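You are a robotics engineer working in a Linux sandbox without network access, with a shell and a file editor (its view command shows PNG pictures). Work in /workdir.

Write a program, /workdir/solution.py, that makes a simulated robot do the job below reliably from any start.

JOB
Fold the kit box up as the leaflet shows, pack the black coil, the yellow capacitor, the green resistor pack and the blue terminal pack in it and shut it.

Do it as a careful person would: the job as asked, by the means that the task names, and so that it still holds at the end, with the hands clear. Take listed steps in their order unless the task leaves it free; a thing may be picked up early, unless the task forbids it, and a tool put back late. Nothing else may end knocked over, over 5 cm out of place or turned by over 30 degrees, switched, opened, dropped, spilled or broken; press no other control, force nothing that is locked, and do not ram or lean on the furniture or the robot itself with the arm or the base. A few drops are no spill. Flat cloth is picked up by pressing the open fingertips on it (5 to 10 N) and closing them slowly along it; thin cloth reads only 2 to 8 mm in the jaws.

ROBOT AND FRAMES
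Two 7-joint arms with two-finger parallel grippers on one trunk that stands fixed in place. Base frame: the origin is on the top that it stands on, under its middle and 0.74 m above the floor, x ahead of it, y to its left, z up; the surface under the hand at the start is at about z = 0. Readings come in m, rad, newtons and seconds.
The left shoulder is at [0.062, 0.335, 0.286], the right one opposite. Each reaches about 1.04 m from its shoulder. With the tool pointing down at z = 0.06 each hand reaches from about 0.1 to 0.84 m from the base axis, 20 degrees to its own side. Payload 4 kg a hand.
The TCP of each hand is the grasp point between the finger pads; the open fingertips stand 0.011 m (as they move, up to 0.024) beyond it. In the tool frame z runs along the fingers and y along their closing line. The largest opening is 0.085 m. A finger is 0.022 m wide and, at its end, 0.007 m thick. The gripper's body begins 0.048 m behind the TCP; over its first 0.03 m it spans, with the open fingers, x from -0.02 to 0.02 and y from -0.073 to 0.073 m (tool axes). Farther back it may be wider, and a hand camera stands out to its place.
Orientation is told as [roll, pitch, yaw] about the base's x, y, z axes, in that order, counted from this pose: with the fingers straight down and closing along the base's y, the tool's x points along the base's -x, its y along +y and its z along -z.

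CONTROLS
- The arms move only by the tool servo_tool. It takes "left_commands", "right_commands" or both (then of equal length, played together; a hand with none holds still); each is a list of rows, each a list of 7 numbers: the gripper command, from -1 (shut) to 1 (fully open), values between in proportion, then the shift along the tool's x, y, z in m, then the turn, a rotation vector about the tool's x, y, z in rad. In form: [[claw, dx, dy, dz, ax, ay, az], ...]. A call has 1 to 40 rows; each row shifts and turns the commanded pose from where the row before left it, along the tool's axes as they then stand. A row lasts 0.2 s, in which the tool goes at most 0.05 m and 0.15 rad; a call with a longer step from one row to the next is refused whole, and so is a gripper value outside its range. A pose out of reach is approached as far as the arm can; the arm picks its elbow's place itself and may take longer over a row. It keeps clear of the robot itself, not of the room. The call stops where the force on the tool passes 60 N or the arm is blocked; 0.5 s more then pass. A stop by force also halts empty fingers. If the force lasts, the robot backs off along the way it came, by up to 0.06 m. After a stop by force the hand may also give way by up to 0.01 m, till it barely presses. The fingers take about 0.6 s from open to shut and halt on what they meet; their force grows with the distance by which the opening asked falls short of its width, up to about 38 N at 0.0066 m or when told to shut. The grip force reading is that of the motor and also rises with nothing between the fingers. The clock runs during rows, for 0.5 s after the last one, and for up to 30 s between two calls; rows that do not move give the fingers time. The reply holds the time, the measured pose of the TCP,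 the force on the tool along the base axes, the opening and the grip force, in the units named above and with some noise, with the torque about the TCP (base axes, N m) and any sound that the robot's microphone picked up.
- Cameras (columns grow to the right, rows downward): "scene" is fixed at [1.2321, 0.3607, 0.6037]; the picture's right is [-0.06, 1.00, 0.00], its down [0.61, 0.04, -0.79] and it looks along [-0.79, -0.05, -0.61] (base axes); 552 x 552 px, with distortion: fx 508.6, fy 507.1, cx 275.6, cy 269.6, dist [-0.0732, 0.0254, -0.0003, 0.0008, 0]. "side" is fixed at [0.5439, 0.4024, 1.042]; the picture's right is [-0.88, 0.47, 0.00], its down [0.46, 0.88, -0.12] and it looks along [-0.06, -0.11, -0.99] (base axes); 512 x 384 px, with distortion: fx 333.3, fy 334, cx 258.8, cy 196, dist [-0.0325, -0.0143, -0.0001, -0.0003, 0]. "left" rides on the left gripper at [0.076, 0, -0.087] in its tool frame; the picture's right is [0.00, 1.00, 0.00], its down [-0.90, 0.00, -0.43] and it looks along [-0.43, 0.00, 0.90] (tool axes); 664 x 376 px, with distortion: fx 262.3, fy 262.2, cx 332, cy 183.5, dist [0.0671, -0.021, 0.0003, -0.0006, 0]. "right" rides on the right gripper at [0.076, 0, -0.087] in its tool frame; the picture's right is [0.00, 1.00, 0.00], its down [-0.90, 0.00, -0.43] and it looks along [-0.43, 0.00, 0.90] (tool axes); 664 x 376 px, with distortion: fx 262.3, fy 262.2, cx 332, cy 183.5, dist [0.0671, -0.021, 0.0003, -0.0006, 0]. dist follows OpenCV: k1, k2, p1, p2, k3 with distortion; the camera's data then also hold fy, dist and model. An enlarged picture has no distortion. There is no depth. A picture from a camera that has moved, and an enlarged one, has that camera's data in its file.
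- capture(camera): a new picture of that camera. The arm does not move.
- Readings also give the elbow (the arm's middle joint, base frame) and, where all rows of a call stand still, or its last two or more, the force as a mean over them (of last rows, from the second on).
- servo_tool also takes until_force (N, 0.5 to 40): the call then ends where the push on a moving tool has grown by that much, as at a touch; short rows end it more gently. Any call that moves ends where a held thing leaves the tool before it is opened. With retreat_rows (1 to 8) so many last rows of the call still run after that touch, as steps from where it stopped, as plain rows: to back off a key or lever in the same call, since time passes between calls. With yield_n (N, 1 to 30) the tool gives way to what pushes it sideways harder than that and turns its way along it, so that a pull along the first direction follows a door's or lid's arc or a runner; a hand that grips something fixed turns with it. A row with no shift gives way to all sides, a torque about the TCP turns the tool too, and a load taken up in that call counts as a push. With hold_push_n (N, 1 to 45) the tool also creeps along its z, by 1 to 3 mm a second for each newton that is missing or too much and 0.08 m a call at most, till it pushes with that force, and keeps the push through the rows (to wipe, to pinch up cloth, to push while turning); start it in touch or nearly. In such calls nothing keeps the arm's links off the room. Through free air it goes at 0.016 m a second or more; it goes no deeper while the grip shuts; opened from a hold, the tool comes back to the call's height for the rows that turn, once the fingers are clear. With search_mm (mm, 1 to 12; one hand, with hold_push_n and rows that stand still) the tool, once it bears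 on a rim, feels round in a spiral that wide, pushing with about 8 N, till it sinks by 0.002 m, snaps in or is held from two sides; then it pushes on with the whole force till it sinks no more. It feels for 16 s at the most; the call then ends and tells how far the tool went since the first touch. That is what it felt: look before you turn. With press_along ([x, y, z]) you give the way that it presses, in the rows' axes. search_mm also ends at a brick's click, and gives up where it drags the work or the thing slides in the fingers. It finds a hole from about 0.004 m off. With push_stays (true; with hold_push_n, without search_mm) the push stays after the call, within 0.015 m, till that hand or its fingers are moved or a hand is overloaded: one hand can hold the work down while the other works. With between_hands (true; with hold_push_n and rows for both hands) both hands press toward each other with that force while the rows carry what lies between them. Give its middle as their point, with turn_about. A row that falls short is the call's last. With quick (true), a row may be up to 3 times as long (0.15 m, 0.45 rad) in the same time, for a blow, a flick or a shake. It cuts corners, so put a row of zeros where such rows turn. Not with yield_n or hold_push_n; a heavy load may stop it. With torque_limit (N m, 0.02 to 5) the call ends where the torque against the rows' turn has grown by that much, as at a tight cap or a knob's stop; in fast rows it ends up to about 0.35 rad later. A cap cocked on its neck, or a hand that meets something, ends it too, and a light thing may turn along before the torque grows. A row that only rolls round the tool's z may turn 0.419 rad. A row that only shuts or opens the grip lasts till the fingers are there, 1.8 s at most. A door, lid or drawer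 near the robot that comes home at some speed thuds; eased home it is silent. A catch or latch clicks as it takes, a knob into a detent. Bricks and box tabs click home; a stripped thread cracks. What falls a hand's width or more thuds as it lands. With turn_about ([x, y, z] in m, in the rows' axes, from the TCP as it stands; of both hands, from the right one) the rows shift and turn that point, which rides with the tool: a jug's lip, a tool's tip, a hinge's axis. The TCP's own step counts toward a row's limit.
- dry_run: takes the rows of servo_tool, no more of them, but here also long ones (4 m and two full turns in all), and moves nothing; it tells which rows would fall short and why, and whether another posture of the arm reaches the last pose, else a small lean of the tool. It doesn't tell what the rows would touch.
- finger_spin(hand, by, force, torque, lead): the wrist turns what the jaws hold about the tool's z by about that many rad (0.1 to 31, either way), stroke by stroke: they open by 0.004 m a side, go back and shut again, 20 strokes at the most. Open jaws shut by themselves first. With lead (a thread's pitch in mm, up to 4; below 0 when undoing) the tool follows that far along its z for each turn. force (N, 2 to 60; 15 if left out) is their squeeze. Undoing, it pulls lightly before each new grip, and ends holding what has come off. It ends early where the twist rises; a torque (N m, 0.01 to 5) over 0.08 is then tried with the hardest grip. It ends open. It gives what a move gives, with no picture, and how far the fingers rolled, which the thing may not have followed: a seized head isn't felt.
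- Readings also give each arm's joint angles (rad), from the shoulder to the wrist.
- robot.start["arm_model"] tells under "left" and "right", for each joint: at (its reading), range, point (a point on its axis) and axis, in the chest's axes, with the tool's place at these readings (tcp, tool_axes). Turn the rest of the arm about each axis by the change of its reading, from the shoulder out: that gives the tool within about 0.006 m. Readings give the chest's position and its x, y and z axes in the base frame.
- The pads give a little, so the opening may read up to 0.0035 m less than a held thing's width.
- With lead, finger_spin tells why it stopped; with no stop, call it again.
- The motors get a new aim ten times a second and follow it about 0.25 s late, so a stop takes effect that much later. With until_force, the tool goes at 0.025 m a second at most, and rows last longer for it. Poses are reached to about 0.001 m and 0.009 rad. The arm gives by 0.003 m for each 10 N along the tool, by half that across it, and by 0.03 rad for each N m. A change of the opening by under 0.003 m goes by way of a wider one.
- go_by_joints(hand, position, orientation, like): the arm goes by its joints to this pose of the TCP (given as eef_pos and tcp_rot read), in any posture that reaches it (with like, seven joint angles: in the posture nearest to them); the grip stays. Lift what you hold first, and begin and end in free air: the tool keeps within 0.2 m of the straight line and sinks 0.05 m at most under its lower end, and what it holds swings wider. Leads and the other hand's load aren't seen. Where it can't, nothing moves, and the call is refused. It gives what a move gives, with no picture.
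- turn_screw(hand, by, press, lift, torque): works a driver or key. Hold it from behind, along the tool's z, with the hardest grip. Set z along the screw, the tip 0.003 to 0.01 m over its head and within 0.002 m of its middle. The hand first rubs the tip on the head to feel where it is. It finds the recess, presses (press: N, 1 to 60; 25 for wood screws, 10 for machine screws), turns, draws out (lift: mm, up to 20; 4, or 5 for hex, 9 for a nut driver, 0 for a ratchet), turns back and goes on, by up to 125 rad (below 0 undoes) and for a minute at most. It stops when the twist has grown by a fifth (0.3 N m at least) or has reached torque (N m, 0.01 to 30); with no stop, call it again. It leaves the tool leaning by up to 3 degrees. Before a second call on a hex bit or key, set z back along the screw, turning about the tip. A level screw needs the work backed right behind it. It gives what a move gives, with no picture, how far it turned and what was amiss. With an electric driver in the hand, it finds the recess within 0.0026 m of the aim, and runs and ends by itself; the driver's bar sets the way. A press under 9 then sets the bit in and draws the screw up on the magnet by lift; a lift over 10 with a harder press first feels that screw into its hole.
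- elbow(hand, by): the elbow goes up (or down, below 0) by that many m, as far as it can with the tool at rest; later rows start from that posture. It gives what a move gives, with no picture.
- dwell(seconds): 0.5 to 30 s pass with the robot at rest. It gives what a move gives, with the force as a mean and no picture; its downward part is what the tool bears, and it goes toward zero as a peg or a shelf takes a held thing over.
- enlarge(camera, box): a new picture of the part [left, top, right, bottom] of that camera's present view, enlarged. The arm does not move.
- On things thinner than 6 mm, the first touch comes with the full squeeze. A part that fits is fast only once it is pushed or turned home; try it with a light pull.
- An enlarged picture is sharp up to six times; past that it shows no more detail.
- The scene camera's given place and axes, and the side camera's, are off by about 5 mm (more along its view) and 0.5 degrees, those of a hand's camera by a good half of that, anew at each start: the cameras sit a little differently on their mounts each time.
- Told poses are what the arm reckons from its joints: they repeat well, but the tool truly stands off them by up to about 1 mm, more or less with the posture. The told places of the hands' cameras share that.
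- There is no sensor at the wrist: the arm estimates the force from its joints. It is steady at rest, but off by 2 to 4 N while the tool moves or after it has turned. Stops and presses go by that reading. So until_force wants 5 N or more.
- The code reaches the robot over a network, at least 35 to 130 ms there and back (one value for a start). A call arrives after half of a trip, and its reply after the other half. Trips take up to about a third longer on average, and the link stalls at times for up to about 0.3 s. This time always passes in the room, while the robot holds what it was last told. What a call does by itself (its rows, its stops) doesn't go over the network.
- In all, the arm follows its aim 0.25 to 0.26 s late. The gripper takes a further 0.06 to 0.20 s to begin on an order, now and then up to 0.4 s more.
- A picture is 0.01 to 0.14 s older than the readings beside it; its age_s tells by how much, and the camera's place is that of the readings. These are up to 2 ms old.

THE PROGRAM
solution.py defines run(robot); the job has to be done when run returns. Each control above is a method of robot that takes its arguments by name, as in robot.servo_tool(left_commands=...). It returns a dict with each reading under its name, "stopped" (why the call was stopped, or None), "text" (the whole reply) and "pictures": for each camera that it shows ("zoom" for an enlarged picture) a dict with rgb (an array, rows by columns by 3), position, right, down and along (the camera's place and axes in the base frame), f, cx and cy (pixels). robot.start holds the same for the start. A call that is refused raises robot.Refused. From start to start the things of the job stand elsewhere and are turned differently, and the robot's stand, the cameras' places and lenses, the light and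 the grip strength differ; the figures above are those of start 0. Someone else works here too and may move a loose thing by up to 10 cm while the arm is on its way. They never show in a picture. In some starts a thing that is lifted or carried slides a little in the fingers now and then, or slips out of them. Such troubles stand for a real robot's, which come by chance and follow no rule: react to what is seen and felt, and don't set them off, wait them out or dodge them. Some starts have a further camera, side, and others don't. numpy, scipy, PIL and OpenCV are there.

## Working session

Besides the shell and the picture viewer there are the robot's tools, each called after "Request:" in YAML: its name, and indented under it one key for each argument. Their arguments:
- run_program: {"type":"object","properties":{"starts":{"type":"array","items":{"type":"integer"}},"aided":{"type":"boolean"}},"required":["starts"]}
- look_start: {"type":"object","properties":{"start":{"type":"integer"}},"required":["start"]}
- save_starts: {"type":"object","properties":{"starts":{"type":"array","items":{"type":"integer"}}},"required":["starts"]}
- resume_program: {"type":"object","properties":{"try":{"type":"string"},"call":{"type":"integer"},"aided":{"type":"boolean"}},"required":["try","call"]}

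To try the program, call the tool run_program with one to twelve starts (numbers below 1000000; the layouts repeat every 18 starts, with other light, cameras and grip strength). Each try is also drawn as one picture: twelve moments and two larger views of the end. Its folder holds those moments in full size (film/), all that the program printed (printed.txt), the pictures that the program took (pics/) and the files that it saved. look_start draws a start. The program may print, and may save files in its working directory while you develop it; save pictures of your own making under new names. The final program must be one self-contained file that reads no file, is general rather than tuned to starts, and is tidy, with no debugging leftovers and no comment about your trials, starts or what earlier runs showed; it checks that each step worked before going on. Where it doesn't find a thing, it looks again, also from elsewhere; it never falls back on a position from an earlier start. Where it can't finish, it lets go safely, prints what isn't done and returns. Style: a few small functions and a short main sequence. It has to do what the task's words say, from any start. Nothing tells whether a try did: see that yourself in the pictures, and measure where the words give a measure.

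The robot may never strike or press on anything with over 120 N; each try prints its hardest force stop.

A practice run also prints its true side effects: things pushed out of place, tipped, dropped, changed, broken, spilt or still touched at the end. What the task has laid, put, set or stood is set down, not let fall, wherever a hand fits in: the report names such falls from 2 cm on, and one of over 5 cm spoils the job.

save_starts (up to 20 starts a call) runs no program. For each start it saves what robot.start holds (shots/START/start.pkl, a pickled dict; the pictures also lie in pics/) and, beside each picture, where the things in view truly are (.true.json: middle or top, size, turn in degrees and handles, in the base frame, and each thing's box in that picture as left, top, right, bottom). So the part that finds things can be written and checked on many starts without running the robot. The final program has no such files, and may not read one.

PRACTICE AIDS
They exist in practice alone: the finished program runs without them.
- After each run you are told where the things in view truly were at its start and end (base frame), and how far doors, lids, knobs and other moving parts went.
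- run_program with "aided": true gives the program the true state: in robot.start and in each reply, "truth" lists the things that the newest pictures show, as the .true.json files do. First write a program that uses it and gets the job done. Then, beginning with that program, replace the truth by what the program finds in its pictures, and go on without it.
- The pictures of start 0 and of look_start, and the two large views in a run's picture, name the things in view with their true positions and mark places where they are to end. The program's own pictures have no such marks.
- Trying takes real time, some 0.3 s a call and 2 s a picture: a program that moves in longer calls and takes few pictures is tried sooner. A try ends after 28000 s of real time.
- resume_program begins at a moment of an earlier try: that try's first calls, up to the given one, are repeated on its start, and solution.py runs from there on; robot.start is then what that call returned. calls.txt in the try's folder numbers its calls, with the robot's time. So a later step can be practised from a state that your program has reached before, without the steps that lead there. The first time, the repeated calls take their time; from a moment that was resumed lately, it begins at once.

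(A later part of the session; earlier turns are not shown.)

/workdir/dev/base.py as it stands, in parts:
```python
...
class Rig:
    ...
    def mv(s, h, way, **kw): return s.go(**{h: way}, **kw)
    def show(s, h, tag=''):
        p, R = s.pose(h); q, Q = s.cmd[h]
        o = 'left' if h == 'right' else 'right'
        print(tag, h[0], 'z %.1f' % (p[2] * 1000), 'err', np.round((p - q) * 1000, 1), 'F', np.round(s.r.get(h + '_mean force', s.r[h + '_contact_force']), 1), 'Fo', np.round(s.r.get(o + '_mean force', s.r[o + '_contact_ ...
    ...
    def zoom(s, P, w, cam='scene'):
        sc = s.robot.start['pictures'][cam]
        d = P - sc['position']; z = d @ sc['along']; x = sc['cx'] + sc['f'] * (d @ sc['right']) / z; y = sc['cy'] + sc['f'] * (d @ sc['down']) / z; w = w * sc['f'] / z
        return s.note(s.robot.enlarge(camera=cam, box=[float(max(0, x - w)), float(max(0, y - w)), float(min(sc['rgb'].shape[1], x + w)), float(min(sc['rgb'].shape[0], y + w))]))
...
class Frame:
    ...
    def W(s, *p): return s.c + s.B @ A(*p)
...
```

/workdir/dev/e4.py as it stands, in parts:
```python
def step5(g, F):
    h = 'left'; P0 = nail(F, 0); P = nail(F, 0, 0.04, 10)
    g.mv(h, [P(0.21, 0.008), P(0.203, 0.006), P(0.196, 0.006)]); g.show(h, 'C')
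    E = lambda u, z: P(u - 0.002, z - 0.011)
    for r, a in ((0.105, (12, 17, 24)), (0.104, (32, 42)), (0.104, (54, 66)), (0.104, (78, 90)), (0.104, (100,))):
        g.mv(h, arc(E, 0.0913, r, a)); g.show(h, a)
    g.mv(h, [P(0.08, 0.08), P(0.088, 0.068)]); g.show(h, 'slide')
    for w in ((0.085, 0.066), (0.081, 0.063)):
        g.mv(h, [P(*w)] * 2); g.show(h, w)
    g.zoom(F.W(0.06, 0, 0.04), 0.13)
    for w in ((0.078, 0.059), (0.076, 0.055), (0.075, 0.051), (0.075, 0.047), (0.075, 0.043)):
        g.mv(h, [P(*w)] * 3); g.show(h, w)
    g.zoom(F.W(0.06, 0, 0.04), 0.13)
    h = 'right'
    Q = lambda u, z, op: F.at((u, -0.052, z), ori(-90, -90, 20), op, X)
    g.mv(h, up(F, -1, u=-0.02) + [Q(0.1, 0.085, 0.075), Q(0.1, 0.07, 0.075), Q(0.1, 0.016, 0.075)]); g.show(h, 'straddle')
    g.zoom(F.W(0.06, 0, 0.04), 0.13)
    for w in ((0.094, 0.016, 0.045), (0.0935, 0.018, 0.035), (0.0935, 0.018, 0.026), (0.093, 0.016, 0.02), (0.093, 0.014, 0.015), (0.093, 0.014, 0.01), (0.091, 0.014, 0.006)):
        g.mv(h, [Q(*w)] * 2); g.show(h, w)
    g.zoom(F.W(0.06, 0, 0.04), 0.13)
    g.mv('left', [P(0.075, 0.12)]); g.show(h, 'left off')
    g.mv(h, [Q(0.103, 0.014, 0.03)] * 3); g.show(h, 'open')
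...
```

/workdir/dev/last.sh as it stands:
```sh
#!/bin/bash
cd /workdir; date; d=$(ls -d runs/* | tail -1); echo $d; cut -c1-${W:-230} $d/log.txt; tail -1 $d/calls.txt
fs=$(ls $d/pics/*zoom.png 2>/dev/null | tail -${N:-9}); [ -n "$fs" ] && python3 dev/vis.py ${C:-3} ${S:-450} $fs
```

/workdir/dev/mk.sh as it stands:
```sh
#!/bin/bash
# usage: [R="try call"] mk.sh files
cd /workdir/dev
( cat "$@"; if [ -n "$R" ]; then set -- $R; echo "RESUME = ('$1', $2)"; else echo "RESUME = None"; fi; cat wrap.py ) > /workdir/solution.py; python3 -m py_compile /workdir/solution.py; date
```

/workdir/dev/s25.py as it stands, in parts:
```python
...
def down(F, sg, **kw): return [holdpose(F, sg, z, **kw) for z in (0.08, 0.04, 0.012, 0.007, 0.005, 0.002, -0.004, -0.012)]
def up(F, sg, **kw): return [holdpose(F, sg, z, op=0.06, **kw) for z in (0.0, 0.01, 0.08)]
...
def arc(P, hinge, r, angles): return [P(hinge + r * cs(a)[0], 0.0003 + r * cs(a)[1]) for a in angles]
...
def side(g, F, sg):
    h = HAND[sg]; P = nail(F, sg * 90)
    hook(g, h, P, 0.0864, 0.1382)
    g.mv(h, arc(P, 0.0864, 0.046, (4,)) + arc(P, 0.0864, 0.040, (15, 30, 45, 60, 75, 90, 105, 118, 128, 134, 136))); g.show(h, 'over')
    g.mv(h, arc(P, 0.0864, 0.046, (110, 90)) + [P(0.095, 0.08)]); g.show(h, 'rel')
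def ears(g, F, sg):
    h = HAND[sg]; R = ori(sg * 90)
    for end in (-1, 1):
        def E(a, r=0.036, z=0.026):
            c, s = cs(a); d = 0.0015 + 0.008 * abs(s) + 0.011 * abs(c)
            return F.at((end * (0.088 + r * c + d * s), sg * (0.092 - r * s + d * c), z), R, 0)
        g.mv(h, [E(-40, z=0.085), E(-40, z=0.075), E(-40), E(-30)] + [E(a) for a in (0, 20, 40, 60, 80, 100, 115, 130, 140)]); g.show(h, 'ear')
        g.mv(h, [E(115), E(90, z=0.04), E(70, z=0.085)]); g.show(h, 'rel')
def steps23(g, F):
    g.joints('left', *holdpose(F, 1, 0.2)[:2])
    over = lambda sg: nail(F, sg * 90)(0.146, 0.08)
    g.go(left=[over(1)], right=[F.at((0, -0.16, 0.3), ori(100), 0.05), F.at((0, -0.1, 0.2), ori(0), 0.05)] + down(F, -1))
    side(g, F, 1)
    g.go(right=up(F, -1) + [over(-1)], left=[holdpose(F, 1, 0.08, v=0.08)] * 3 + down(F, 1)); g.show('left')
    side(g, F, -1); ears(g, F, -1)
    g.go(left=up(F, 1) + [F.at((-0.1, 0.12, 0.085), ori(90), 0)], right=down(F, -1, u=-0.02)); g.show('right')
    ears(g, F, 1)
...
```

```bash
cd /workdir/dev; N=6 C=3 S=400 ./last.sh
```

```text
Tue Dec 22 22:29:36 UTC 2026
runs/017_start13
[29] rest l z 28.0 err [-0.3 -0.2  0.6] F [ 3.6 -4.1 -4.6] Fo [-1. -4. 26.] op 0.0 | 426,180,2 y86 t0 IW=12 LFE=68 LS=63 RFE=67 RS=64 WT=5
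[30] C l z 28.8 err [ 0.3 -0.2  0.6] F [ 2.3 -3.8 -4.2] Fo [-0. -3. 26.] op 0.0 | 426,180,2 y86 t0 IW=12 LFE=68 LS=63 RFE=67 RS=64 WT=5
[31] (12, 17, 24) l z 54.1 err [ 0.6  0.  -0.1] F [ 4.2 -5.9 -2.8] Fo [-0. -3. 26.] op 0.0 | 426,180,2 y86 t0 FW=6 IW=22 LFE=68 LS=63 RFE=67 RS=64 WT=12
[32] (32, 42) l z 81.0 err [ 0.1  0.3 -0. ] F [ 4.5 -4.7 -3.8] Fo [-0. -3. 26.] op 0.0 | 427,180,2 y86 t0 FW=19 IW=28 LFE=68 LS=63 RFE=67 RS=64 WT=16
[33] (54, 66) l z 106.9 err [ 0.6 -0.   0.4] F [ 5.7 -4.2 -1. ] Fo [-0. -3. 26.] op 0.0 | 427,180,2 y86 t0 FW=42 IW=30 LFE=68 LS=63 RFE=67 RS=64 WT=17
[34] (78, 90) l z 115.8 err [0.6 0.1 0.3] F [ 4.3 -5.8 -0.9] Fo [-0. -3. 26.] op 0.0 | 427,180,1 y86 t0 FW=72 IW=28 LFE=80 LS=62 RFE=80 RS=62 WT=16
[35] (100,) l z 114.6 err [ 0.8 -0.   0.7] F [ 3.8 -6.1 -1.5] Fo [-0. -3. 26.] op 0.0 | 427,180,2 y86 t0 FW=85 IW=25 LFE=90 LS=62 RFE=90 RS=62 WT=14
[36] slide l z 91.2 err [1.1 0.5 1. ] F [ 5.8 -5.1  0.2] Fo [-0. -3. 26.] op 0.0 | 427,180,1 y86 t0 FW=86 IW=19 LFE=89 LS=62 RFE=89 RS=62 WT=10
[37] (0.085, 0.066) l z 89.3 err [0.9 0.  1.1] F [ 6.4 -5.8  1.2] Fo [-0. -3. 26.] op 0.0 | 427,180,1 y86 t0 FW=90 IW=18 LFE=94 LS=62 RFE=94 RS=62 WT=10
[38] (0.081, 0.063) l z 86.9 err [ 1.5 -0.3  1.7] F [ 5.8 -4.7  3.6] Fo [-0. -3. 26.] op 0.0 | 427,180,1 y86 t0 FW=94 IW=17 LFE=101 LS=62 RFE=101 RS=62 WT=10
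[40] (0.078, 0.059) l z 83.5 err [ 1.5 -0.3  2.3] F [ 6.1 -5.8  2.6] Fo [-0. -3. 26.] op 0.0 | 427,180,1 y86 t0 FW=98 IW=16 LFE=108 LS=63 RFE=108 RS=63 WT=9
[41] (0.076, 0.055) l z 80.4 err [ 3.  -0.4  3.2] F [ 5.6 -6.6  3. ] Fo [-0. -3. 26.] op 0.0 | 427,181,1 y86 t0 FW=100 IW=14 LFE=112 LS=62 RFE=112 RS=62 WT=9
[42] (0.075, 0.051) l z 79.9 err [ 3.3 -0.4  6.7] F [ 5.4 -6.  10. ] Fo [-0. -3. 26.] op 0.0 | 427,181,1 y86 t0 FW=101 IW=14 LFE=114 LS=61 RFE=114 RS=61 WT=9
[43] (0.075, 0.047) l z 79.6 err [ 3.1 -0.4 10.4] F [ 4.  -4.8 19. ] Fo [-0. -3. 26.] op 0.0 | 427,181,1 y86 t0 FW=101 IW=14 LFE=114 LS=60 RFE=114 RS=60 WT=9
[44] (0.075, 0.043) l z 79.5 err [ 3.  -0.4 14.3] F [ 1.6 -3.6 24.4] Fo [-0. -3. 26.] op 0.0 | 427,181,1 y86 t0 FW=101 IW=14 LFE=114 LS=59 RFE=114 RS=59 WT=8
[46] straddle r z 31.5 err [0.8 0.1 1.4] F [4.5 0.6 6.4] Fo [ 2. -3. -4.] op 76.7 | 338,110,17 y113 t8 BW=-2 FW=10 IW=17 LFE=68 LS=58 RFE=66 RS=58 WT=3
[48] (0.094, 0.016, 0.045) r z 37.2 err [ 0.4 -0.   0.4] F [ 4.1 -0.4  4.6] Fo [ 4. -7. -2.] op 46.1 | 340,111,2 y113 t0 FW=8 IW=11 LFE=49 LS=57 RFE=66 RS=58
[49] (0.0935, 0.018, 0.035) r z 40.4 err [ 0.  -0.4  0.4] F [ 4.2 -1.1  4.3] Fo [ 3. -6. -1.] op 34.9 | 347,112,2 y112 t0 FW=8 IW=11 LFE=48 LS=57 RFE=66 RS=58
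[50] (0.0935, 0.018, 0.026) r z 41.4 err [ 0.4 -0.   0.7] F [ 3.8 -0.5  3. ] Fo [ 3. -6. -1.] op 25.9 | 353,112,2 y112 t0 FW=10 IW=11 LFE=44 LS=57 RFE=66 RS=58
[51] (0.093, 0.016, 0.02) r z 39.7 err [ 0.6 -0.1  0.7] F [ 4.4 -0.2  3.7] Fo [ 3. -5. -0.] op 19.1 | 354,113,2 y111 t0 FW=9 IW=11 LFE=40 LS=57 RFE=66 RS=58
[52] (0.093, 0.014, 0.015) r z 37.8 err [0.2 0.1 0.6] F [3.7 0.  3. ] Fo [ 4. -5. -2.] op 14.8 | 356,113,2 y111 t0 FW=7 IW=11 LFE=37 LS=57 RFE=66 RS=58
[53] (0.093, 0.014, 0.01) r z 38.0 err [0.7 0.2 0.8] F [4.2 0.6 3.8] Fo [ 3. -5. -1.] op 10.1 | 359,113,2 y111 t0 FW=8 IW=11 LFE=35 LS=56 RFE=66 RS=58
[54] (0.091, 0.014, 0.006) r z 37.9 err [0.5 0.  0.7] F [4.4 0.3 3.4] Fo [ 3. -5. -1.] op 6.1 | 360,113,2 y111 t0 FW=9 IW=11 LFE=34 LS=56 RFE=66 RS=58
[56] left off r z 38.0 err [0.6 0.  0.8] F [4.7 0.2 3.8] Fo [ 2. -5. -1.] op 6.1 | 360,113,2 y111 t0 FW=9 IW=11 LFE=34 LS=56 RFE=66 RS=58
[57] open r z 37.1 err [ 0.6 -0.1  0.6] F [5.2 0.5 3.7] Fo [ 3. -3. -2.] op 29.9 | 370,114,2 y110 t0 FW=8 IW=11 LFE=52 LS=56 RFE=66 RS=58
58 115.0 s enlarge
```

View /workdir/tmp/a.png

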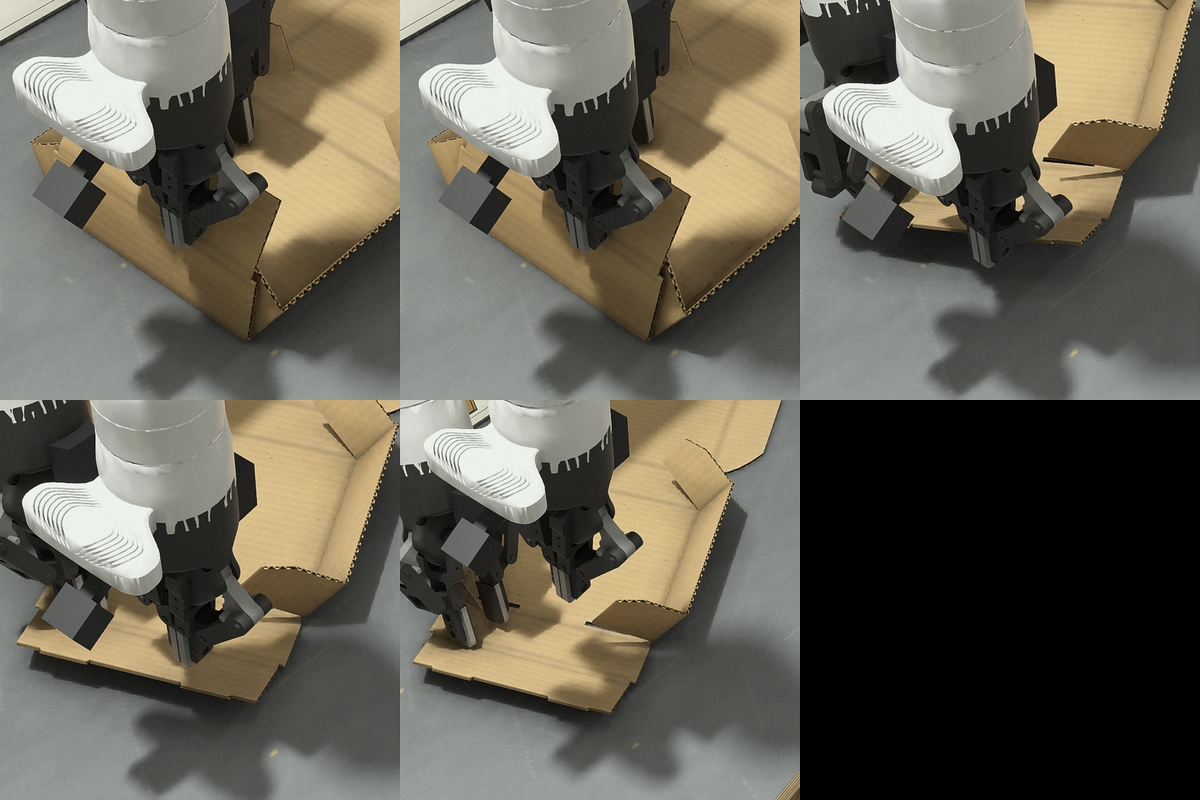

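```bash
cd /workdir/dev; python3 - <<'E'
s=open('e4.py').read()
s=s.replace("[P(0.08, 0.08), P(0.088, 0.068)]","[P(0.08, 0.08), P(0.087, 0.071)]").replace("((0.085, 0.066), (0.081, 0.063))","((0.079, 0.070), (0.071, 0.067), (0.066, 0.063), (0.064, 0.058))")
s=s.replace("((0.078, 0.059), (0.076, 0.055), (0.075, 0.051), (0.075, 0.047), (0.075, 0.043))","((0.064, 0.054), (0.066, 0.050), (0.068, 0.046), (0.069, 0.042))")
s=s.replace("((0.105, (12, 17, 24)), (0.104, (32, 42)), (0.104, (54, 66)), (0.104, (78, 90)), (0.104, (100,)))","((0.104, (12, 17, 24, 32, 42, 54, 66, 78, 90, 100)),)")
open('e4.py','w').write(s)
E
R="013_start13 29" ./mk.sh base.py s25.py e4.py
```

```text
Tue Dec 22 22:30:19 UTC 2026
```

Request:
resume_program:
  try: "013_start13"
  call: 29
  aided: true

```text
start 13: the program ran to its end; ended at 114 s after 27 calls; force stops 0; side effects: kit front is still touched; kit left front ear is still touched; picture: runs/018_start13/film.png
truly, at the start (base frame, m): kit box middle [0.428, 0.177, 0.002], turned 86.0 degrees; black coil middle [0.666, 0.323, 0.011], turned -84.0 degrees; kit box inside top [0.426, 0.177, 0.003], turned 86.0 degrees; yellow capacitor middle [0.771, 0.206, 0.011], turned -178.0 degrees; green resistor pack middle [0.731, 0.107, 0.009], turned -41.0 degrees; blue terminal pack middle [0.886, 0.166, 0.011], turned 166.0 degrees; leaflet middle [0.405, -0.159, 0.133], turned 173.0 degrees; kit box right side middle [0.437, 0.289, 0.002], turned to 0.0 degrees (shut 90.0, open 0.0); kit box left side middle [0.419, 0.065, 0.002], turned to 0.0 degrees (shut 90.0, open 0.0); kit box right back ear middle [0.32, 0.298, 0.002], turned to 0.0 degrees (shut 90.0, open 0.0); kit box left back ear middle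 [0.303, 0.074, 0.002], turned to 0.0 degrees (shut 90.0, open 0.0); kit box right front ear middle [0.554, 0.28, 0.002], turned to -0.0 degrees (shut 90.0, open 0.0); kit box left front ear middle [0.536, 0.056, 0.002], turned to -0.0 degrees (shut 90.0, open 0.0); kit box back wall middle [0.311, 0.186, 0.002], turned to -0.0 degrees (shut 90.0, open 0.0); kit box left lid wing middle [0.188, 0.093, 0.002], turned to 0.0 degrees (shut 90.0, open 0.0); kit box right lid wing middle [0.204, 0.297, 0.002], turned to 0.0 degrees (shut 90.0, open 0.0)
truly, at the end (base frame, m): kit box middle [0.427, 0.148, 0.002], turned 92.0 degrees; black coil middle [0.666, 0.323, 0.011], turned -84.0 degrees; kit box inside top [0.425, 0.148, 0.003], turned 92.0 degrees; yellow capacitor middle [0.771, 0.206, 0.011], turned -178.0 degrees; green resistor pack middle [0.731, 0.107, 0.009], turned -41.0 degrees; blue terminal pack middle [0.886, 0.166, 0.011], turned 166.0 degrees; kit box left front ear middle [0.521, 0.081, 0.037], turned to 83.3 degrees (shut 90.0, open 0.0); kit box front wall middle [0.539, 0.153, 0.017], turned to 36.2 degrees (shut 90.0, open 0.0); kit box wall top middle [0.562, 0.153, 0.034], turned to -0.3 degrees (shut 90.0, open 0.0); kit box inner wall middle [0.584, 0.154, 0.052], turned to 4.3 degrees (shut 90.0, open 0.0); kit box left side middle [0.431, 0.051, 0.025], turned to 65.6 degrees (shut 90.0, open 0.0); kit box right front ear middle [0.516, 0.229, 0.039], turned to 81.1 degrees (shut 90.0, open 0.0); kit box right side middle [0.423, 0.249, 0.023], turned to 55.0 degrees (shut 90.0, open 0.0); kit box left back ear middle [0.33, 0.07, 0.036], turned to 65.9 degrees (shut 90.0, open 0.0); kit box back wall middle [0.31, 0.143, 0.002],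 turned to -0.1 degrees (shut 90.0, open 0.0); kit box right back ear middle [0.323, 0.223, 0.037], turned to 65.0 degrees (shut 90.0, open 0.0)
truly, parts that move: kit box right side turns from 90 (shut) to 0 (open) degrees: 0 at the start, 0 to 63.5 on the way, 55 at the end; kit box left side turns from 90 (shut) to 0 (open) degrees: 0 at the start, 0 to 65.7 on the way, 65.6 at the end; kit box right back ear turns from 90 (shut) to 0 (open) degrees: 0 at the start, 0 to 65.7 on the way, 65 at the end; kit box left back ear turns from 90 (shut) to 0 (open) degrees: 0 at the start, 0 to 66.6 on the way, 65.9 at the end; kit box right front ear turns from 90 (shut) to 0 (open) degrees: -0 at the start, -0 to 143.9 on the way, 81.1 at the end; kit box left front ear turns from 90 (shut) to 0 (open) degrees: -0 at the start, -0 to 144 on the way, 83.3 at the end; kit box back wall turns from 90 (shut) to 0 (open) degrees: -0 at the start, -0.4 to 0.2 on the way, -0.1 at the end; kit box left lid wing turns from 90 (shut) to 0 (open) degrees: 0 at the start, 0 to 0 on the way, 0 at the end
```

```bash
cd /workdir/dev; N=6 C=3 S=400 ./last.sh
```

```text
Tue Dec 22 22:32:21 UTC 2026
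runs/018_start13
[29] rest l z 28.0 err [-0.3 -0.2  0.6] F [ 3.6 -4.1 -4.6] Fo [-1. -4. 26.] op 0.0 | 426,180,2 y86 t0 IW=12 LFE=68 LS=63 RFE=67 RS=64 WT=5
[30] C l z 28.8 err [ 0.3 -0.2  0.6] F [ 2.3 -3.8 -4.2] Fo [-0. -3. 26.] op 0.0 | 426,180,2 y86 t0 IW=12 LFE=68 LS=63 RFE=67 RS=64 WT=5
[31] (12, 17, 24, 32, 42, 54, 66, 78, 90, 100) l z 114.8 err [-0.2  0.3  0.9] F [ 3.4 -8.2 -0.3] Fo [-0. -3. 26.] op 0.0 | 427,180,2 y86 t0 FW=85 IW=26 LFE=90 LS=62 RFE=90 RS=62 WT=14
[32] slide l z 93.6 err [1.2 0.2 0.4] F [ 4.1 -5.3  0.2] Fo [-0. -3. 26.] op 0.0 | 427,180,1 y86 t0 FW=86 IW=20 LFE=89 LS=62 RFE=89 RS=62 WT=11
[33] (0.079, 0.07) l z 92.8 err [0.8 0.3 0.6] F [ 4.3 -4.8  0.9] Fo [-0. -3. 26.] op 0.0 | 427,180,2 y86 t0 FW=93 IW=19 LFE=99 LS=62 RFE=99 RS=62 WT=10
[34] (0.071, 0.067) l z 91.1 err [ 2.2 -0.1  1.9] F [ 8.2 -4.7  0.1] Fo [-0. -3. 26.] op 0.0 | 427,180,1 y86 t0 FW=99 IW=18 LFE=109 LS=63 RFE=109 RS=63 WT=10
[35] (0.066, 0.063) l z 90.9 err [ 4.8 -0.2  5.7] F [11.4 -5.7  5.2] Fo [-2. -4. 27.] op 0.0 | 427,180,1 y86 t0 FW=101 IW=14 LFE=116 LS=62 RFE=116 RS=62 WT=10
[36] (0.064, 0.058) l z 88.7 err [ 5.9 -0.3  8.5] F [11.9 -3.9 11.8] Fo [-3. -4. 27.] op 0.0 | 427,180,1 y86 t0 FW=103 IW=10 LFE=124 LS=60 RFE=123 RS=60 WT=10
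[38] (0.064, 0.054) l z 81.4 err [ 4.4 -0.7  5.2] F [10.5 -5.2  8.2] Fo [-2. -4. 26.] op 0.0 | 427,180,1 y86 t0 FW=110 IW=1 LFE=144 LS=58 RFE=143 RS=58 WT=4
[39] (0.066, 0.05) l z 77.7 err [ 3.3 -0.6  5.5] F [ 7.6 -6.8  7. ] Fo [-1. -4. 26.] op 0.0 | 427,180,1 y86 t0 FW=111 IW=1 LFE=144 LS=57 RFE=144 RS=57 WT=2
[40] (0.068, 0.046) l z 77.4 err [ 1.6 -0.5  9.2] F [ 0.2 -5.2 14. ] Fo [-1. -4. 26.] op 0.0 | 427,181,1 y86 t0 FW=111 IW=1 LFE=142 LS=56 RFE=142 RS=56 WT=2
[41] (0.069, 0.042) l z 77.3 err [ 0.8 -0.5 13.1] F [-1.8 -3.  23.7] Fo [-0. -3. 26.] op 0.0 | 427,181,1 y86 t0 FW=111 IW=1 LFE=142 LS=56 RFE=141 RS=56 WT=2
[43] straddle r z 31.8 err [ 0.3 -0.   1.7] F [ 0.9 -0.8  9.4] Fo [ 6. -3. -4.] op 77.0 | 370,99,2 y120 t0 FW=27 IW=22 LFE=82 LS=55 RFE=82 RS=55 WT=9
[45] (0.094, 0.016, 0.045) r z 38.5 err [ 0.9 -0.6  1.7] F [ 1.6 -1.9  6.2] Fo [ 4. -4. -2.] op 47.5 | 367,99,2 y121 t0 FW=28 IW=18 LFE=76 LS=54 RFE=82 RS=55 WT=8
[46] (0.0935, 0.018, 0.035) r z 40.5 err [-0.1 -0.6  0.5] F [ 1.6 -2.5  6.1] Fo [ 5. -4. -2.] op 36.7 | 367,99,2 y121 t0 FW=29 IW=16 LFE=67 LS=54 RFE=82 RS=55 WT=7
[47] (0.0935, 0.018, 0.026) r z 40.7 err [-0.7 -0.1 -0. ] F [ 0.7 -1.9  6.1] Fo [ 5. -5. -2.] op 28.1 | 366,99,2 y121 t0 FW=28 IW=16 LFE=58 LS=53 RFE=82 RS=55 WT=8
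[48] (0.093, 0.016, 0.02) r z 40.6 err [-1.4  0.8  1.6] F [-1.4 -2.5  8. ] Fo [ 6. -5. -2.] op 21.6 | 369,99,2 y121 t0 FW=28 IW=18 LFE=54 LS=53 RFE=82 RS=55 WT=10
[49] (0.093, 0.014, 0.015) r z 40.5 err [-2.6  1.7  3.3] F [-2.7 -2.1  9.1] Fo [ 6. -5. -0.] op 16.9 | 371,100,2 y121 t0 FW=26 IW=21 LFE=53 LS=53 RFE=82 RS=55 WT=12
[50] (0.093, 0.014, 0.01) r z 40.0 err [-3.4  2.5  2.8] F [-2.4 -1.1  8. ] Fo [ 6. -4. -1.] op 14.8 | 373,100,2 y121 t0 FW=25 IW=24 LFE=53 LS=54 RFE=82 RS=55 WT=13
[51] (0.091, 0.014, 0.006) r z 39.9 err [-3.5  2.6  2.7] F [-2.1 -0.8  7.9] Fo [ 6. -4. -2.] op 14.8 | 373,100,2 y121 t0 FW=25 IW=24 LFE=53 LS=54 RFE=82 RS=55 WT=13
[53]    stopped: stopped in row 2 (right hand): the held thing left the tool; the commanded pose is now the measured one
[54] left off r z 37.1 err [ 0.  -0.5 -0.1] F [ 4.6 -0.9  3.4] Fo [ 2. -6. -2.] op 5.8 | 418,149,2 y92 t0 FW=41 IW=4 LFE=86 LS=66 RFE=81 RS=55
[55] open r z 37.1 err [0.7 0.3 0.6] F [ 4.6 -1.   6.5] Fo [ 2. -4. -1.] op 29.5 | 427,148,2 y92 t0 FW=36 IW=4 LFE=83 LS=66 RFE=81 RS=55
56 113.8 s enlarge
```

View /workdir/tmp/a.png

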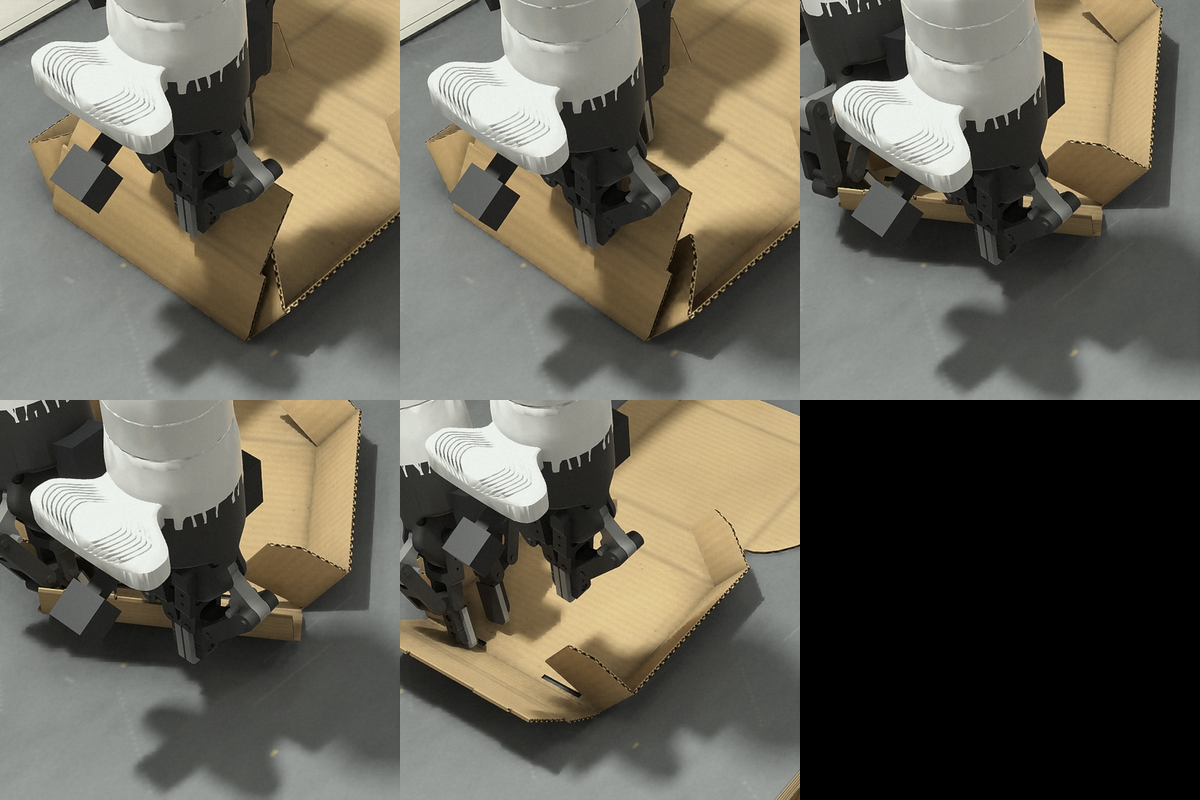

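```bash
cd /workdir/dev; python3 - <<'E'
s=open('e4.py').read()
s=s.replace("    g.mv(h, [P(0.21, 0.008)","    g.mv('right', up(F, -1, u=-0.02)[:2] + down(F, -1, u=-0.047)[2:])\n    g.mv(h, [P(0.21, 0.008)")
s=s.replace("g.mv(h, up(F, -1, u=-0.02) + [Q","g.mv(h, up(F, -1, u=-0.047) + [Q")
open('e4.py','w').write(s)
E
R="013_start13 29" ./mk.sh base.py s25.py e4.py
```

```text
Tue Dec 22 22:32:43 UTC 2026
```

Request:
resume_program:
  try: "013_start13"
  call: 29
  aided: true

```text
start 13: the program ran to its end; ended at 117 s after 28 calls; force stops 0; side effects: kit inner is still touched; picture: runs/019_start13/film.png
truly, at the start (base frame, m): kit box middle [0.428, 0.177, 0.002], turned 86.0 degrees; black coil middle [0.666, 0.323, 0.011], turned -84.0 degrees; kit box inside top [0.426, 0.177, 0.003], turned 86.0 degrees; yellow capacitor middle [0.771, 0.206, 0.011], turned -178.0 degrees; green resistor pack middle [0.731, 0.107, 0.009], turned -41.0 degrees; blue terminal pack middle [0.886, 0.166, 0.011], turned 166.0 degrees; leaflet middle [0.405, -0.159, 0.133], turned 173.0 degrees; kit box right side middle [0.437, 0.289, 0.002], turned to 0.0 degrees (shut 90.0, open 0.0); kit box left side middle [0.419, 0.065, 0.002], turned to 0.0 degrees (shut 90.0, open 0.0); kit box right back ear middle [0.32, 0.298, 0.002], turned to 0.0 degrees (shut 90.0, open 0.0); kit box left back ear middle [0.303, 0.074, 0.002], turned to 0.0 degrees (shut 90.0, open 0.0); kit box right front ear middle [0.554, 0.28, 0.002], turned to -0.0 degrees (shut 90.0, open 0.0); kit box left front ear middle [0.536, 0.056, 0.002], turned to -0.0 degrees (shut 90.0, open 0.0); kit box back wall middle [0.311, 0.186, 0.002], turned to -0.0 degrees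 (shut 90.0, open 0.0); kit box left lid wing middle [0.188, 0.093, 0.002], turned to 0.0 degrees (shut 90.0, open 0.0); kit box right lid wing middle [0.204, 0.297, 0.002], turned to 0.0 degrees (shut 90.0, open 0.0)
truly, at the end (base frame, m): kit box middle [0.491, 0.138, 0.002], turned 131.0 degrees; black coil middle [0.666, 0.323, 0.011], turned -84.0 degrees; kit box inside top [0.49, 0.137, 0.003], turned 131.0 degrees; yellow capacitor middle [0.771, 0.206, 0.011], turned -178.0 degrees; green resistor pack middle [0.731, 0.107, 0.009], turned -41.0 degrees; blue terminal pack middle [0.886, 0.166, 0.011], turned 166.0 degrees; kit box inner wall middle [0.519, 0.162, 0.029], turned to 24.2 degrees (shut 90.0, open 0.0); kit box wall top middle [0.537, 0.177, 0.044], turned to 67.5 degrees (shut 90.0, open 0.0); kit box left side middle [0.561, 0.059, 0.019], turned to 43.4 degrees (shut 90.0, open 0.0); kit box front wall middle [0.55, 0.189, 0.023], turned to 123.1 degrees (shut 90.0, open 0.0); kit box left front ear middle [0.602, 0.103, 0.025], turned to 162.7 degrees (shut 90.0, open 0.0); kit box left back ear middle [0.474, 0.006, 0.038], turned to 65.9 degrees (shut 90.0, open 0.0); kit box back wall middle [0.403, 0.061, 0.002], turned to 0.0 degrees (shut 90.0, open 0.0); kit box right front ear middle [0.471, 0.252, 0.025], turned to 162.7 degrees (shut 90.0, open 0.0); kit box right side middle [0.422, 0.217, 0.019], turned to 43.4 degrees (shut 90.0, open 0.0); kit box right back ear middle [0.358, 0.137, 0.038], turned to 65.1 degrees (shut 90.0, open 0.0)
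truly, parts that move: kit box right side turns from 90 (shut) to 0 (open) degrees: 0 at the start, 0 to 63.5 on the way, 43.4 at the end; kit box left side turns from 90 (shut) to 0 (open) degrees: 0 at the start, 0 to 63.1 on the way, 43.4 at the end; kit box right back ear turns from 90 (shut) to 0 (open) degrees: 0 at the start, 0 to 65.7 on the way, 65.1 at the end; kit box left back ear turns from 90 (shut) to 0 (open) degrees: 0 at the start, 0 to 66.6 on the way, 65.9 at the end; kit box right front ear turns from 90 (shut) to 0 (open) degrees: -0 at the start, -0 to 163.6 on the way, 162.7 at the end; kit box left front ear turns from 90 (shut) to 0 (open) degrees: -0 at the start, -0 to 163.6 on the way, 162.7 at the end; kit box back wall turns from 90 (shut) to 0 (open) degrees: -0 at the start, -0 to 0.2 on the way, 0 at the end; kit box left lid wing turns from 90 (shut) to 0 (open) degrees: 0 at the start, 0 to 0 on the way, 0 at the end
```

```bash
cd /workdir/dev; N=6 C=3 S=400 ./last.sh
```

```text
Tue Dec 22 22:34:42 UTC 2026
runs/019_start13
[29] rest l z 28.0 err [-0.3 -0.2  0.6] F [ 3.6 -4.1 -4.6] Fo [-1. -4. 26.] op 0.0 | 426,180,2 y86 t0 IW=12 LFE=68 LS=63 RFE=67 RS=64 WT=5
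[31] C l z 28.0 err [-0.3  0.2 -0.2] F [ 3.  -6.3 -1.8] Fo [ 1. -6. 28.] op 0.0 | 426,180,2 y86 t0 IW=12 LFE=68 LS=63 RFE=66 RS=64 WT=5
[32] (12, 17, 24, 32, 42, 54, 66, 78, 90, 100) l z 114.5 err [0.6 0.2 0.6] F [ 3.9 -5.2 -2.5] Fo [ 1. -6. 28.] op 0.0 | 426,180,2 y86 t0 FW=84 IW=27 LFE=89 LS=62 RFE=89 RS=62 WT=15
[33] slide l z 94.2 err [ 1.5 -0.   1. ] F [ 5.  -6.7 -0.1] Fo [ 1. -6. 28.] op 0.0 | 426,180,1 y86 t0 FW=85 IW=20 LFE=88 LS=62 RFE=88 RS=62 WT=11
[34] (0.079, 0.07) l z 92.8 err [ 1.  -0.   0.6] F [ 6.5 -5.8 -0.1] Fo [ 1. -6. 28.] op 0.0 | 426,180,1 y86 t0 FW=92 IW=20 LFE=99 LS=62 RFE=99 RS=62 WT=11
[35] (0.071, 0.067) l z 90.5 err [1.1 0.3 1.3] F [ 8.2 -4.   0.7] Fo [ 1. -6. 28.] op 0.0 | 426,180,1 y86 t0 FW=99 IW=19 LFE=110 LS=63 RFE=110 RS=63 WT=11
[36] (0.066, 0.063) l z 88.3 err [1.4 0.1 3.1] F [ 5.6 -7.   3.4] Fo [ 1. -6. 28.] op 0.0 | 426,181,1 y86 t0 FW=101 IW=23 LFE=117 LS=62 RFE=117 RS=62 WT=16
[37] (0.064, 0.058) l z 85.8 err [ 1.8 -0.   5.6] F [ 2.5 -6.4  7.9] Fo [ 1. -6. 28.] op 0.0 | 426,181,1 y86 t0 FW=103 IW=26 LFE=123 LS=61 RFE=123 RS=61 WT=18
[39] (0.064, 0.054) l z 81.9 err [ 1.  -0.1  5.7] F [ 3.7 -5.3 10.2] Fo [ 1. -6. 28.] op 0.0 | 426,181,1 y86 t0 FW=107 IW=27 LFE=132 LS=59 RFE=131 RS=59 WT=19
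[40] (0.066, 0.05) l z 77.2 err [2.1 0.1 5. ] F [ 4.5 -5.4  8.9] Fo [ 1. -5. 28.] op 0.0 | 426,181,1 y86 t0 FW=111 IW=14 LFE=144 LS=58 RFE=144 RS=58 WT=11
[41] (0.068, 0.046) l z 76.8 err [-0.1  0.2  8.6] F [-0.3 -4.7 14.7] Fo [ 1. -5. 28.] op 0.0 | 426,181,1 y86 t0 FW=111 IW=14 LFE=144 LS=56 RFE=144 RS=56 WT=10
[42] (0.069, 0.042) l z 76.5 err [-1.   0.3 12.3] F [-1.9 -3.7 23.7] Fo [ 1. -5. 28.] op 0.0 | 426,181,1 y86 t0 FW=112 IW=14 LFE=144 LS=56 RFE=144 RS=56 WT=9
[44] straddle r z 34.1 err [0.4 0.3 4. ] F [-0.4 -3.6  9.3] Fo [ 6. -5. -1.] op 78.1 | 447,150,2 y112 t0 FW=118 IW=30 LFE=156 LS=50 RFE=156 RS=50 WT=53
[46] (0.094, 0.016, 0.045) r z 40.6 err [-2.1  1.5  3.8] F [-1.8 -3.2  9.5] Fo [ 5. -5.  0.] op 52.9 | 449,149,2 y113 t0 FW=118 IW=27 LFE=155 LS=50 RFE=155 RS=50 WT=53
[47] (0.0935, 0.018, 0.035) r z 43.0 err [-4.7  2.3  3. ] F [-6.5 -2.7  8.7] Fo [10. -2. -2.] op 46.8 | 453,149,2 y114 t0 FW=117 IW=27 LFE=154 LS=50 RFE=154 RS=50 WT=52
[48] (0.0935, 0.018, 0.026) r z 41.0 err [-2.4 -0.3  0.3] F [ 0.7 -3.1  5. ] Fo [ 8. -2.  1.] op 30.2 | 464,142,2 y124 t0 FW=118 IW=28 LFE=157 LS=49 RFE=157 RS=49 WT=56
[49] (0.093, 0.016, 0.02) r z 38.9 err [-2.8  0.4 -0.1] F [-1.6 -2.2  4. ] Fo [ 8. -2. -1.] op 24.1 | 467,140,2 y126 t0 FW=119 IW=29 LFE=158 LS=49 RFE=158 RS=49 WT=58
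[50] (0.093, 0.014, 0.015) r z 37.3 err [-2.4 -0.1  0.1] F [-1.2 -2.5  4.3] Fo [ 6. -3.  1.] op 18.4 | 471,139,2 y129 t0 FW=120 IW=29 LFE=160 LS=48 RFE=160 RS=48 WT=60
[51]    stopped: stopped in row 2 (right hand): the held thing left the tool; the commanded pose is now the measured one
[52] (0.093, 0.014, 0.01) r z 37.7 err [-0.4  0.1  0.5] F [ 1.6 -1.8  6.6] Fo [ 4. -3.  2.] op 10.1 | 474,138,2 y132 t0 FW=122 IW=27 LFE=162 LS=45 RFE=162 RS=45 WT=66
[53] (0.091, 0.014, 0.006) r z 36.2 err [ 0.3 -0.1 -1. ] F [ 2.7 -0.6  6.9] Fo [ 4. -2.  2.] op 7.6 | 474,138,2 y132 t0 FW=123 IW=26 LFE=164 LS=43 RFE=164 RS=43 WT=68
[55] left off r z 36.9 err [ 0.4 -0.5 -0.3] F [ 3.3 -0.9  7.6] Fo [ 1. -6. -3.] op 7.6 | 475,138,2 y132 t0 FW=123 IW=25 LFE=163 LS=43 RFE=163 RS=43 WT=67
[56] open r z 36.6 err [ 0.9 -0.6  0.1] F [ 3.8 -1.2  7.8] Fo [ 1. -5. -3.] op 31.3 | 491,138,2 y131 t0 FW=123 IW=24 LFE=163 LS=43 RFE=163 RS=43 WT=68
57 116.8 s enlarge
```

View /workdir/tmp/a.png

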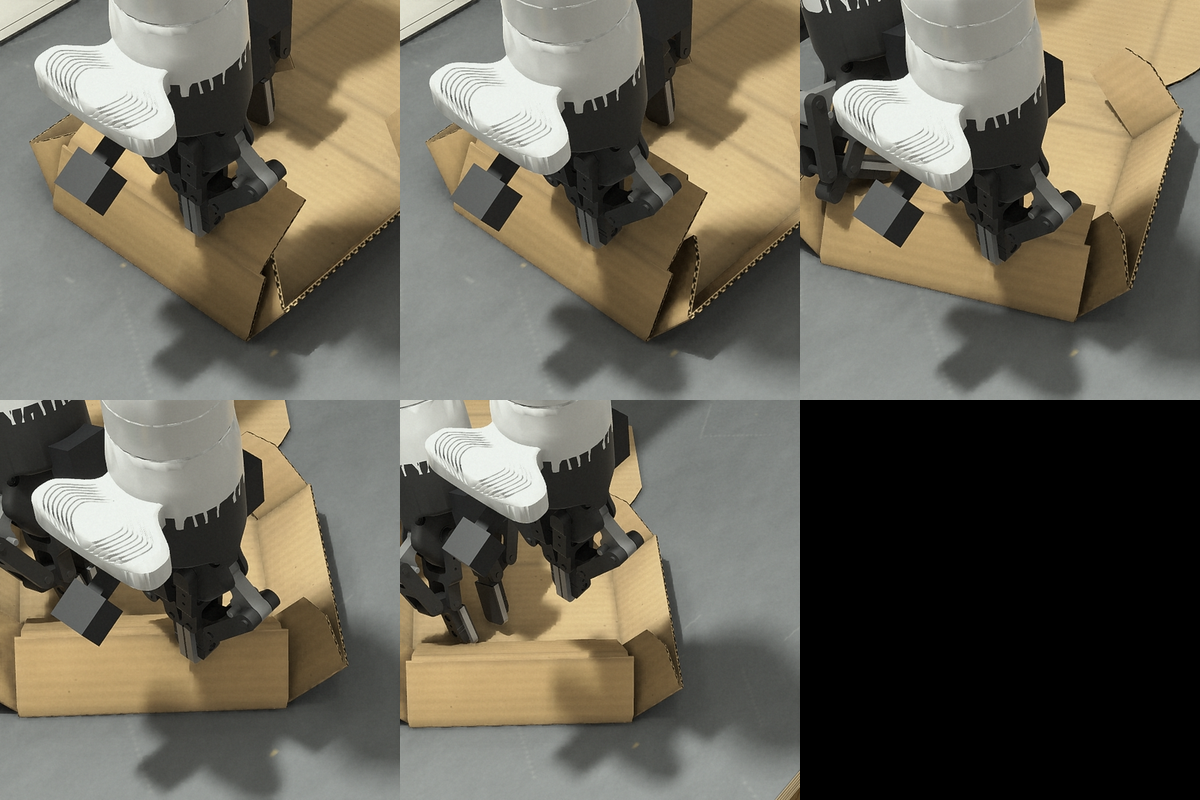

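```bash
cd /workdir/dev; python3 - <<'E'
s=open('s25.py').read()
s=s.replace("(15, 30, 45, 60, 75, 90, 105, 118, 128, 134, 136))); g.show(h, 'over')","(15, 30, 45, 60, 75, 90, 105, 120, 135, 150))); g.show(h, 'over')\n    g.mv(h, arc(P, 0.0864, 0.040, (162, 172, 178, 178))); g.show(h, 'flat')")
s=s.replace("arc(P, 0.0864, 0.046, (110, 90)) + [P(0.095, 0.08)]","arc(P, 0.0864, 0.042, (160, 140, 120, 100, 80)) + [P(0.098, 0.08)]")
s=s.replace("def E(a, r=0.036, z=0.026)","def E(a, r=0.038, z=0.019)").replace("sg * (0.092 - r * s + d * c)","sg * (0.0875 - r * s + d * c)")
s=s.replace("(0, 20, 40, 60, 80, 100, 115, 130, 140)]","(0, 20, 40, 60, 80, 100, 120, 140, 155, 168, 174)]").replace("[E(115), E(90, z=0.04), E(70, z=0.085)]","[E(150), E(120), E(95), E(70), E(65, z=0.085)]")
s=s.replace("down(F, -1, u=-0.02)","down(F, -1, u=-0.045)")
open('s25.py','w').write(s)
s=open('e4.py').read()
s=s.replace("    g.mv('right', up(F, -1, u=-0.02)[:2] + down(F, -1, u=-0.047)[2:])\n","").replace("u=-0.047","u=-0.045")
a=s.index("    g.mv(h, [P(0.08, 0.08)"); b=s.index("    h = 'right'")
s=s[:a]+'''    g.mv(h, [P(0.08, 0.08), P(0.087, 0.072)]); g.show(h, 'slide')
    for w in ((0.079, 0.072), (0.071, 0.069), (0.066, 0.064), (0.064, 0.058)):
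        g.mv(h, [P(*w)] * 2); g.show(h, w)
    g.zoom(F.W(0.06, 0, 0.04), 0.13)
    for w in ((0.065, 0.054), (0.067, 0.050), (0.068, 0.046), (0.069, 0.042)):
        g.mv(h, [P(*w)] * 3); g.show(h, w)
    g.zoom(F.W(0.06, 0, 0.04), 0.13)
'''+s[b:]
open('e4.py','w').write(s)
E
./mk.sh base.py s25.py e4.py
```

```text
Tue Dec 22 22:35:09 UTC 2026
```

Request:
run_program:
  starts: [13]
  aided: true

```text
start 13: the program ran to its end; ended at 117 s after 57 calls; force stops 0; side effects: kit front is still touched; kit inner is still touched; picture: runs/020_start13/film.png
truly, at the start (base frame, m): kit box middle [0.428, 0.177, 0.002], turned 86.0 degrees; black coil middle [0.666, 0.323, 0.011], turned -84.0 degrees; kit box inside top [0.426, 0.177, 0.003], turned 86.0 degrees; yellow capacitor middle [0.771, 0.206, 0.011], turned -178.0 degrees; green resistor pack middle [0.731, 0.107, 0.009], turned -41.0 degrees; blue terminal pack middle [0.886, 0.166, 0.011], turned 166.0 degrees; leaflet middle [0.405, -0.159, 0.133], turned 173.0 degrees; kit box right side middle [0.437, 0.289, 0.002], turned to 0.0 degrees (shut 90.0, open 0.0); kit box left side middle [0.419, 0.065, 0.002], turned to 0.0 degrees (shut 90.0, open 0.0); kit box right back ear middle [0.32, 0.298, 0.002], turned to 0.0 degrees (shut 90.0, open 0.0); kit box left back ear middle [0.303, 0.074, 0.002], turned to 0.0 degrees (shut 90.0, open 0.0); kit box right front ear middle [0.554, 0.28, 0.002], turned to -0.0 degrees (shut 90.0, open 0.0); kit box left front ear middle [0.536, 0.056, 0.002], turned to -0.0 degrees (shut 90.0, open 0.0); kit box back wall middle [0.311, 0.186, 0.002], turned to -0.0 degrees (shut 90.0, open 0.0); kit box left lid wing middle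 [0.188, 0.093, 0.002], turned to 0.0 degrees (shut 90.0, open 0.0); kit box right lid wing middle [0.204, 0.297, 0.002], turned to 0.0 degrees (shut 90.0, open 0.0)
truly, at the end (base frame, m): kit box middle [0.429, 0.169, 0.003], turned 87.0 degrees; black coil middle [0.666, 0.323, 0.011], turned -84.0 degrees; kit box inside top [0.428, 0.169, 0.005], turned 87.0 degrees; yellow capacitor middle [0.771, 0.206, 0.011], turned -178.0 degrees; green resistor pack middle [0.731, 0.107, 0.009], turned -41.0 degrees; blue terminal pack middle [0.886, 0.166, 0.011], turned 166.0 degrees; kit box left front ear middle [0.516, 0.105, 0.032], turned to 87.1 degrees (shut 90.0, open 0.0); kit box front wall middle [0.53, 0.164, 0.028], turned to 69.3 degrees (shut 90.0, open 0.0); kit box inner wall middle [0.508, 0.165, 0.06], turned to 24.9 degrees (shut 90.0, open 0.0); kit box wall top middle [0.536, 0.164, 0.054], turned to 74.7 degrees (shut 90.0, open 0.0); kit box left side middle [0.425, 0.08, 0.028], turned to 84.4 degrees (shut 90.0, open 0.0); kit box right front ear middle [0.521, 0.225, 0.033], turned to 89.2 degrees (shut 90.0, open 0.0); kit box right side middle [0.433, 0.258, 0.029], turned to 84.0 degrees (shut 90.0, open 0.0); kit box left back ear middle [0.332, 0.112, 0.03], turned to 77.5 degrees (shut 90.0, open 0.0); kit box right back ear middle [0.344, 0.234, 0.031], turned to 89.9 degrees (shut 90.0, open 0.0); kit box back wall middle [0.312, 0.175, 0.002], turned to 0.5 degrees (shut 90.0, open 0.0)
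truly, parts that move: kit box right side turns from 90 (shut) to 0 (open) degrees: 0 at the start, 0 to 161.6 on the way, 84 at the end; kit box left side turns from 90 (shut) to 0 (open) degrees: 0 at the start, 0 to 161.2 on the way, 84.4 at the end; kit box right back ear turns from 90 (shut) to 0 (open) degrees: 0 at the start, -78.8 to 172 on the way, 89.9 at the end; kit box left back ear turns from 90 (shut) to 0 (open) degrees: 0 at the start, -77.4 to 171.7 on the way, 77.5 at the end; kit box right front ear turns from 90 (shut) to 0 (open) degrees: -0 at the start, -78.9 to 172 on the way, 89.2 at the end; kit box left front ear turns from 90 (shut) to 0 (open) degrees: -0 at the start, -77.5 to 170 on the way, 87.1 at the end; kit box back wall turns from 90 (shut) to 0 (open) degrees: -0 at the start, -0.6 to 1.1 on the way, 0.5 at the end; kit box left lid wing turns from 90 (shut) to 0 (open) degrees: 0 at the start, 0 to 0 on the way, 0 at the end
```

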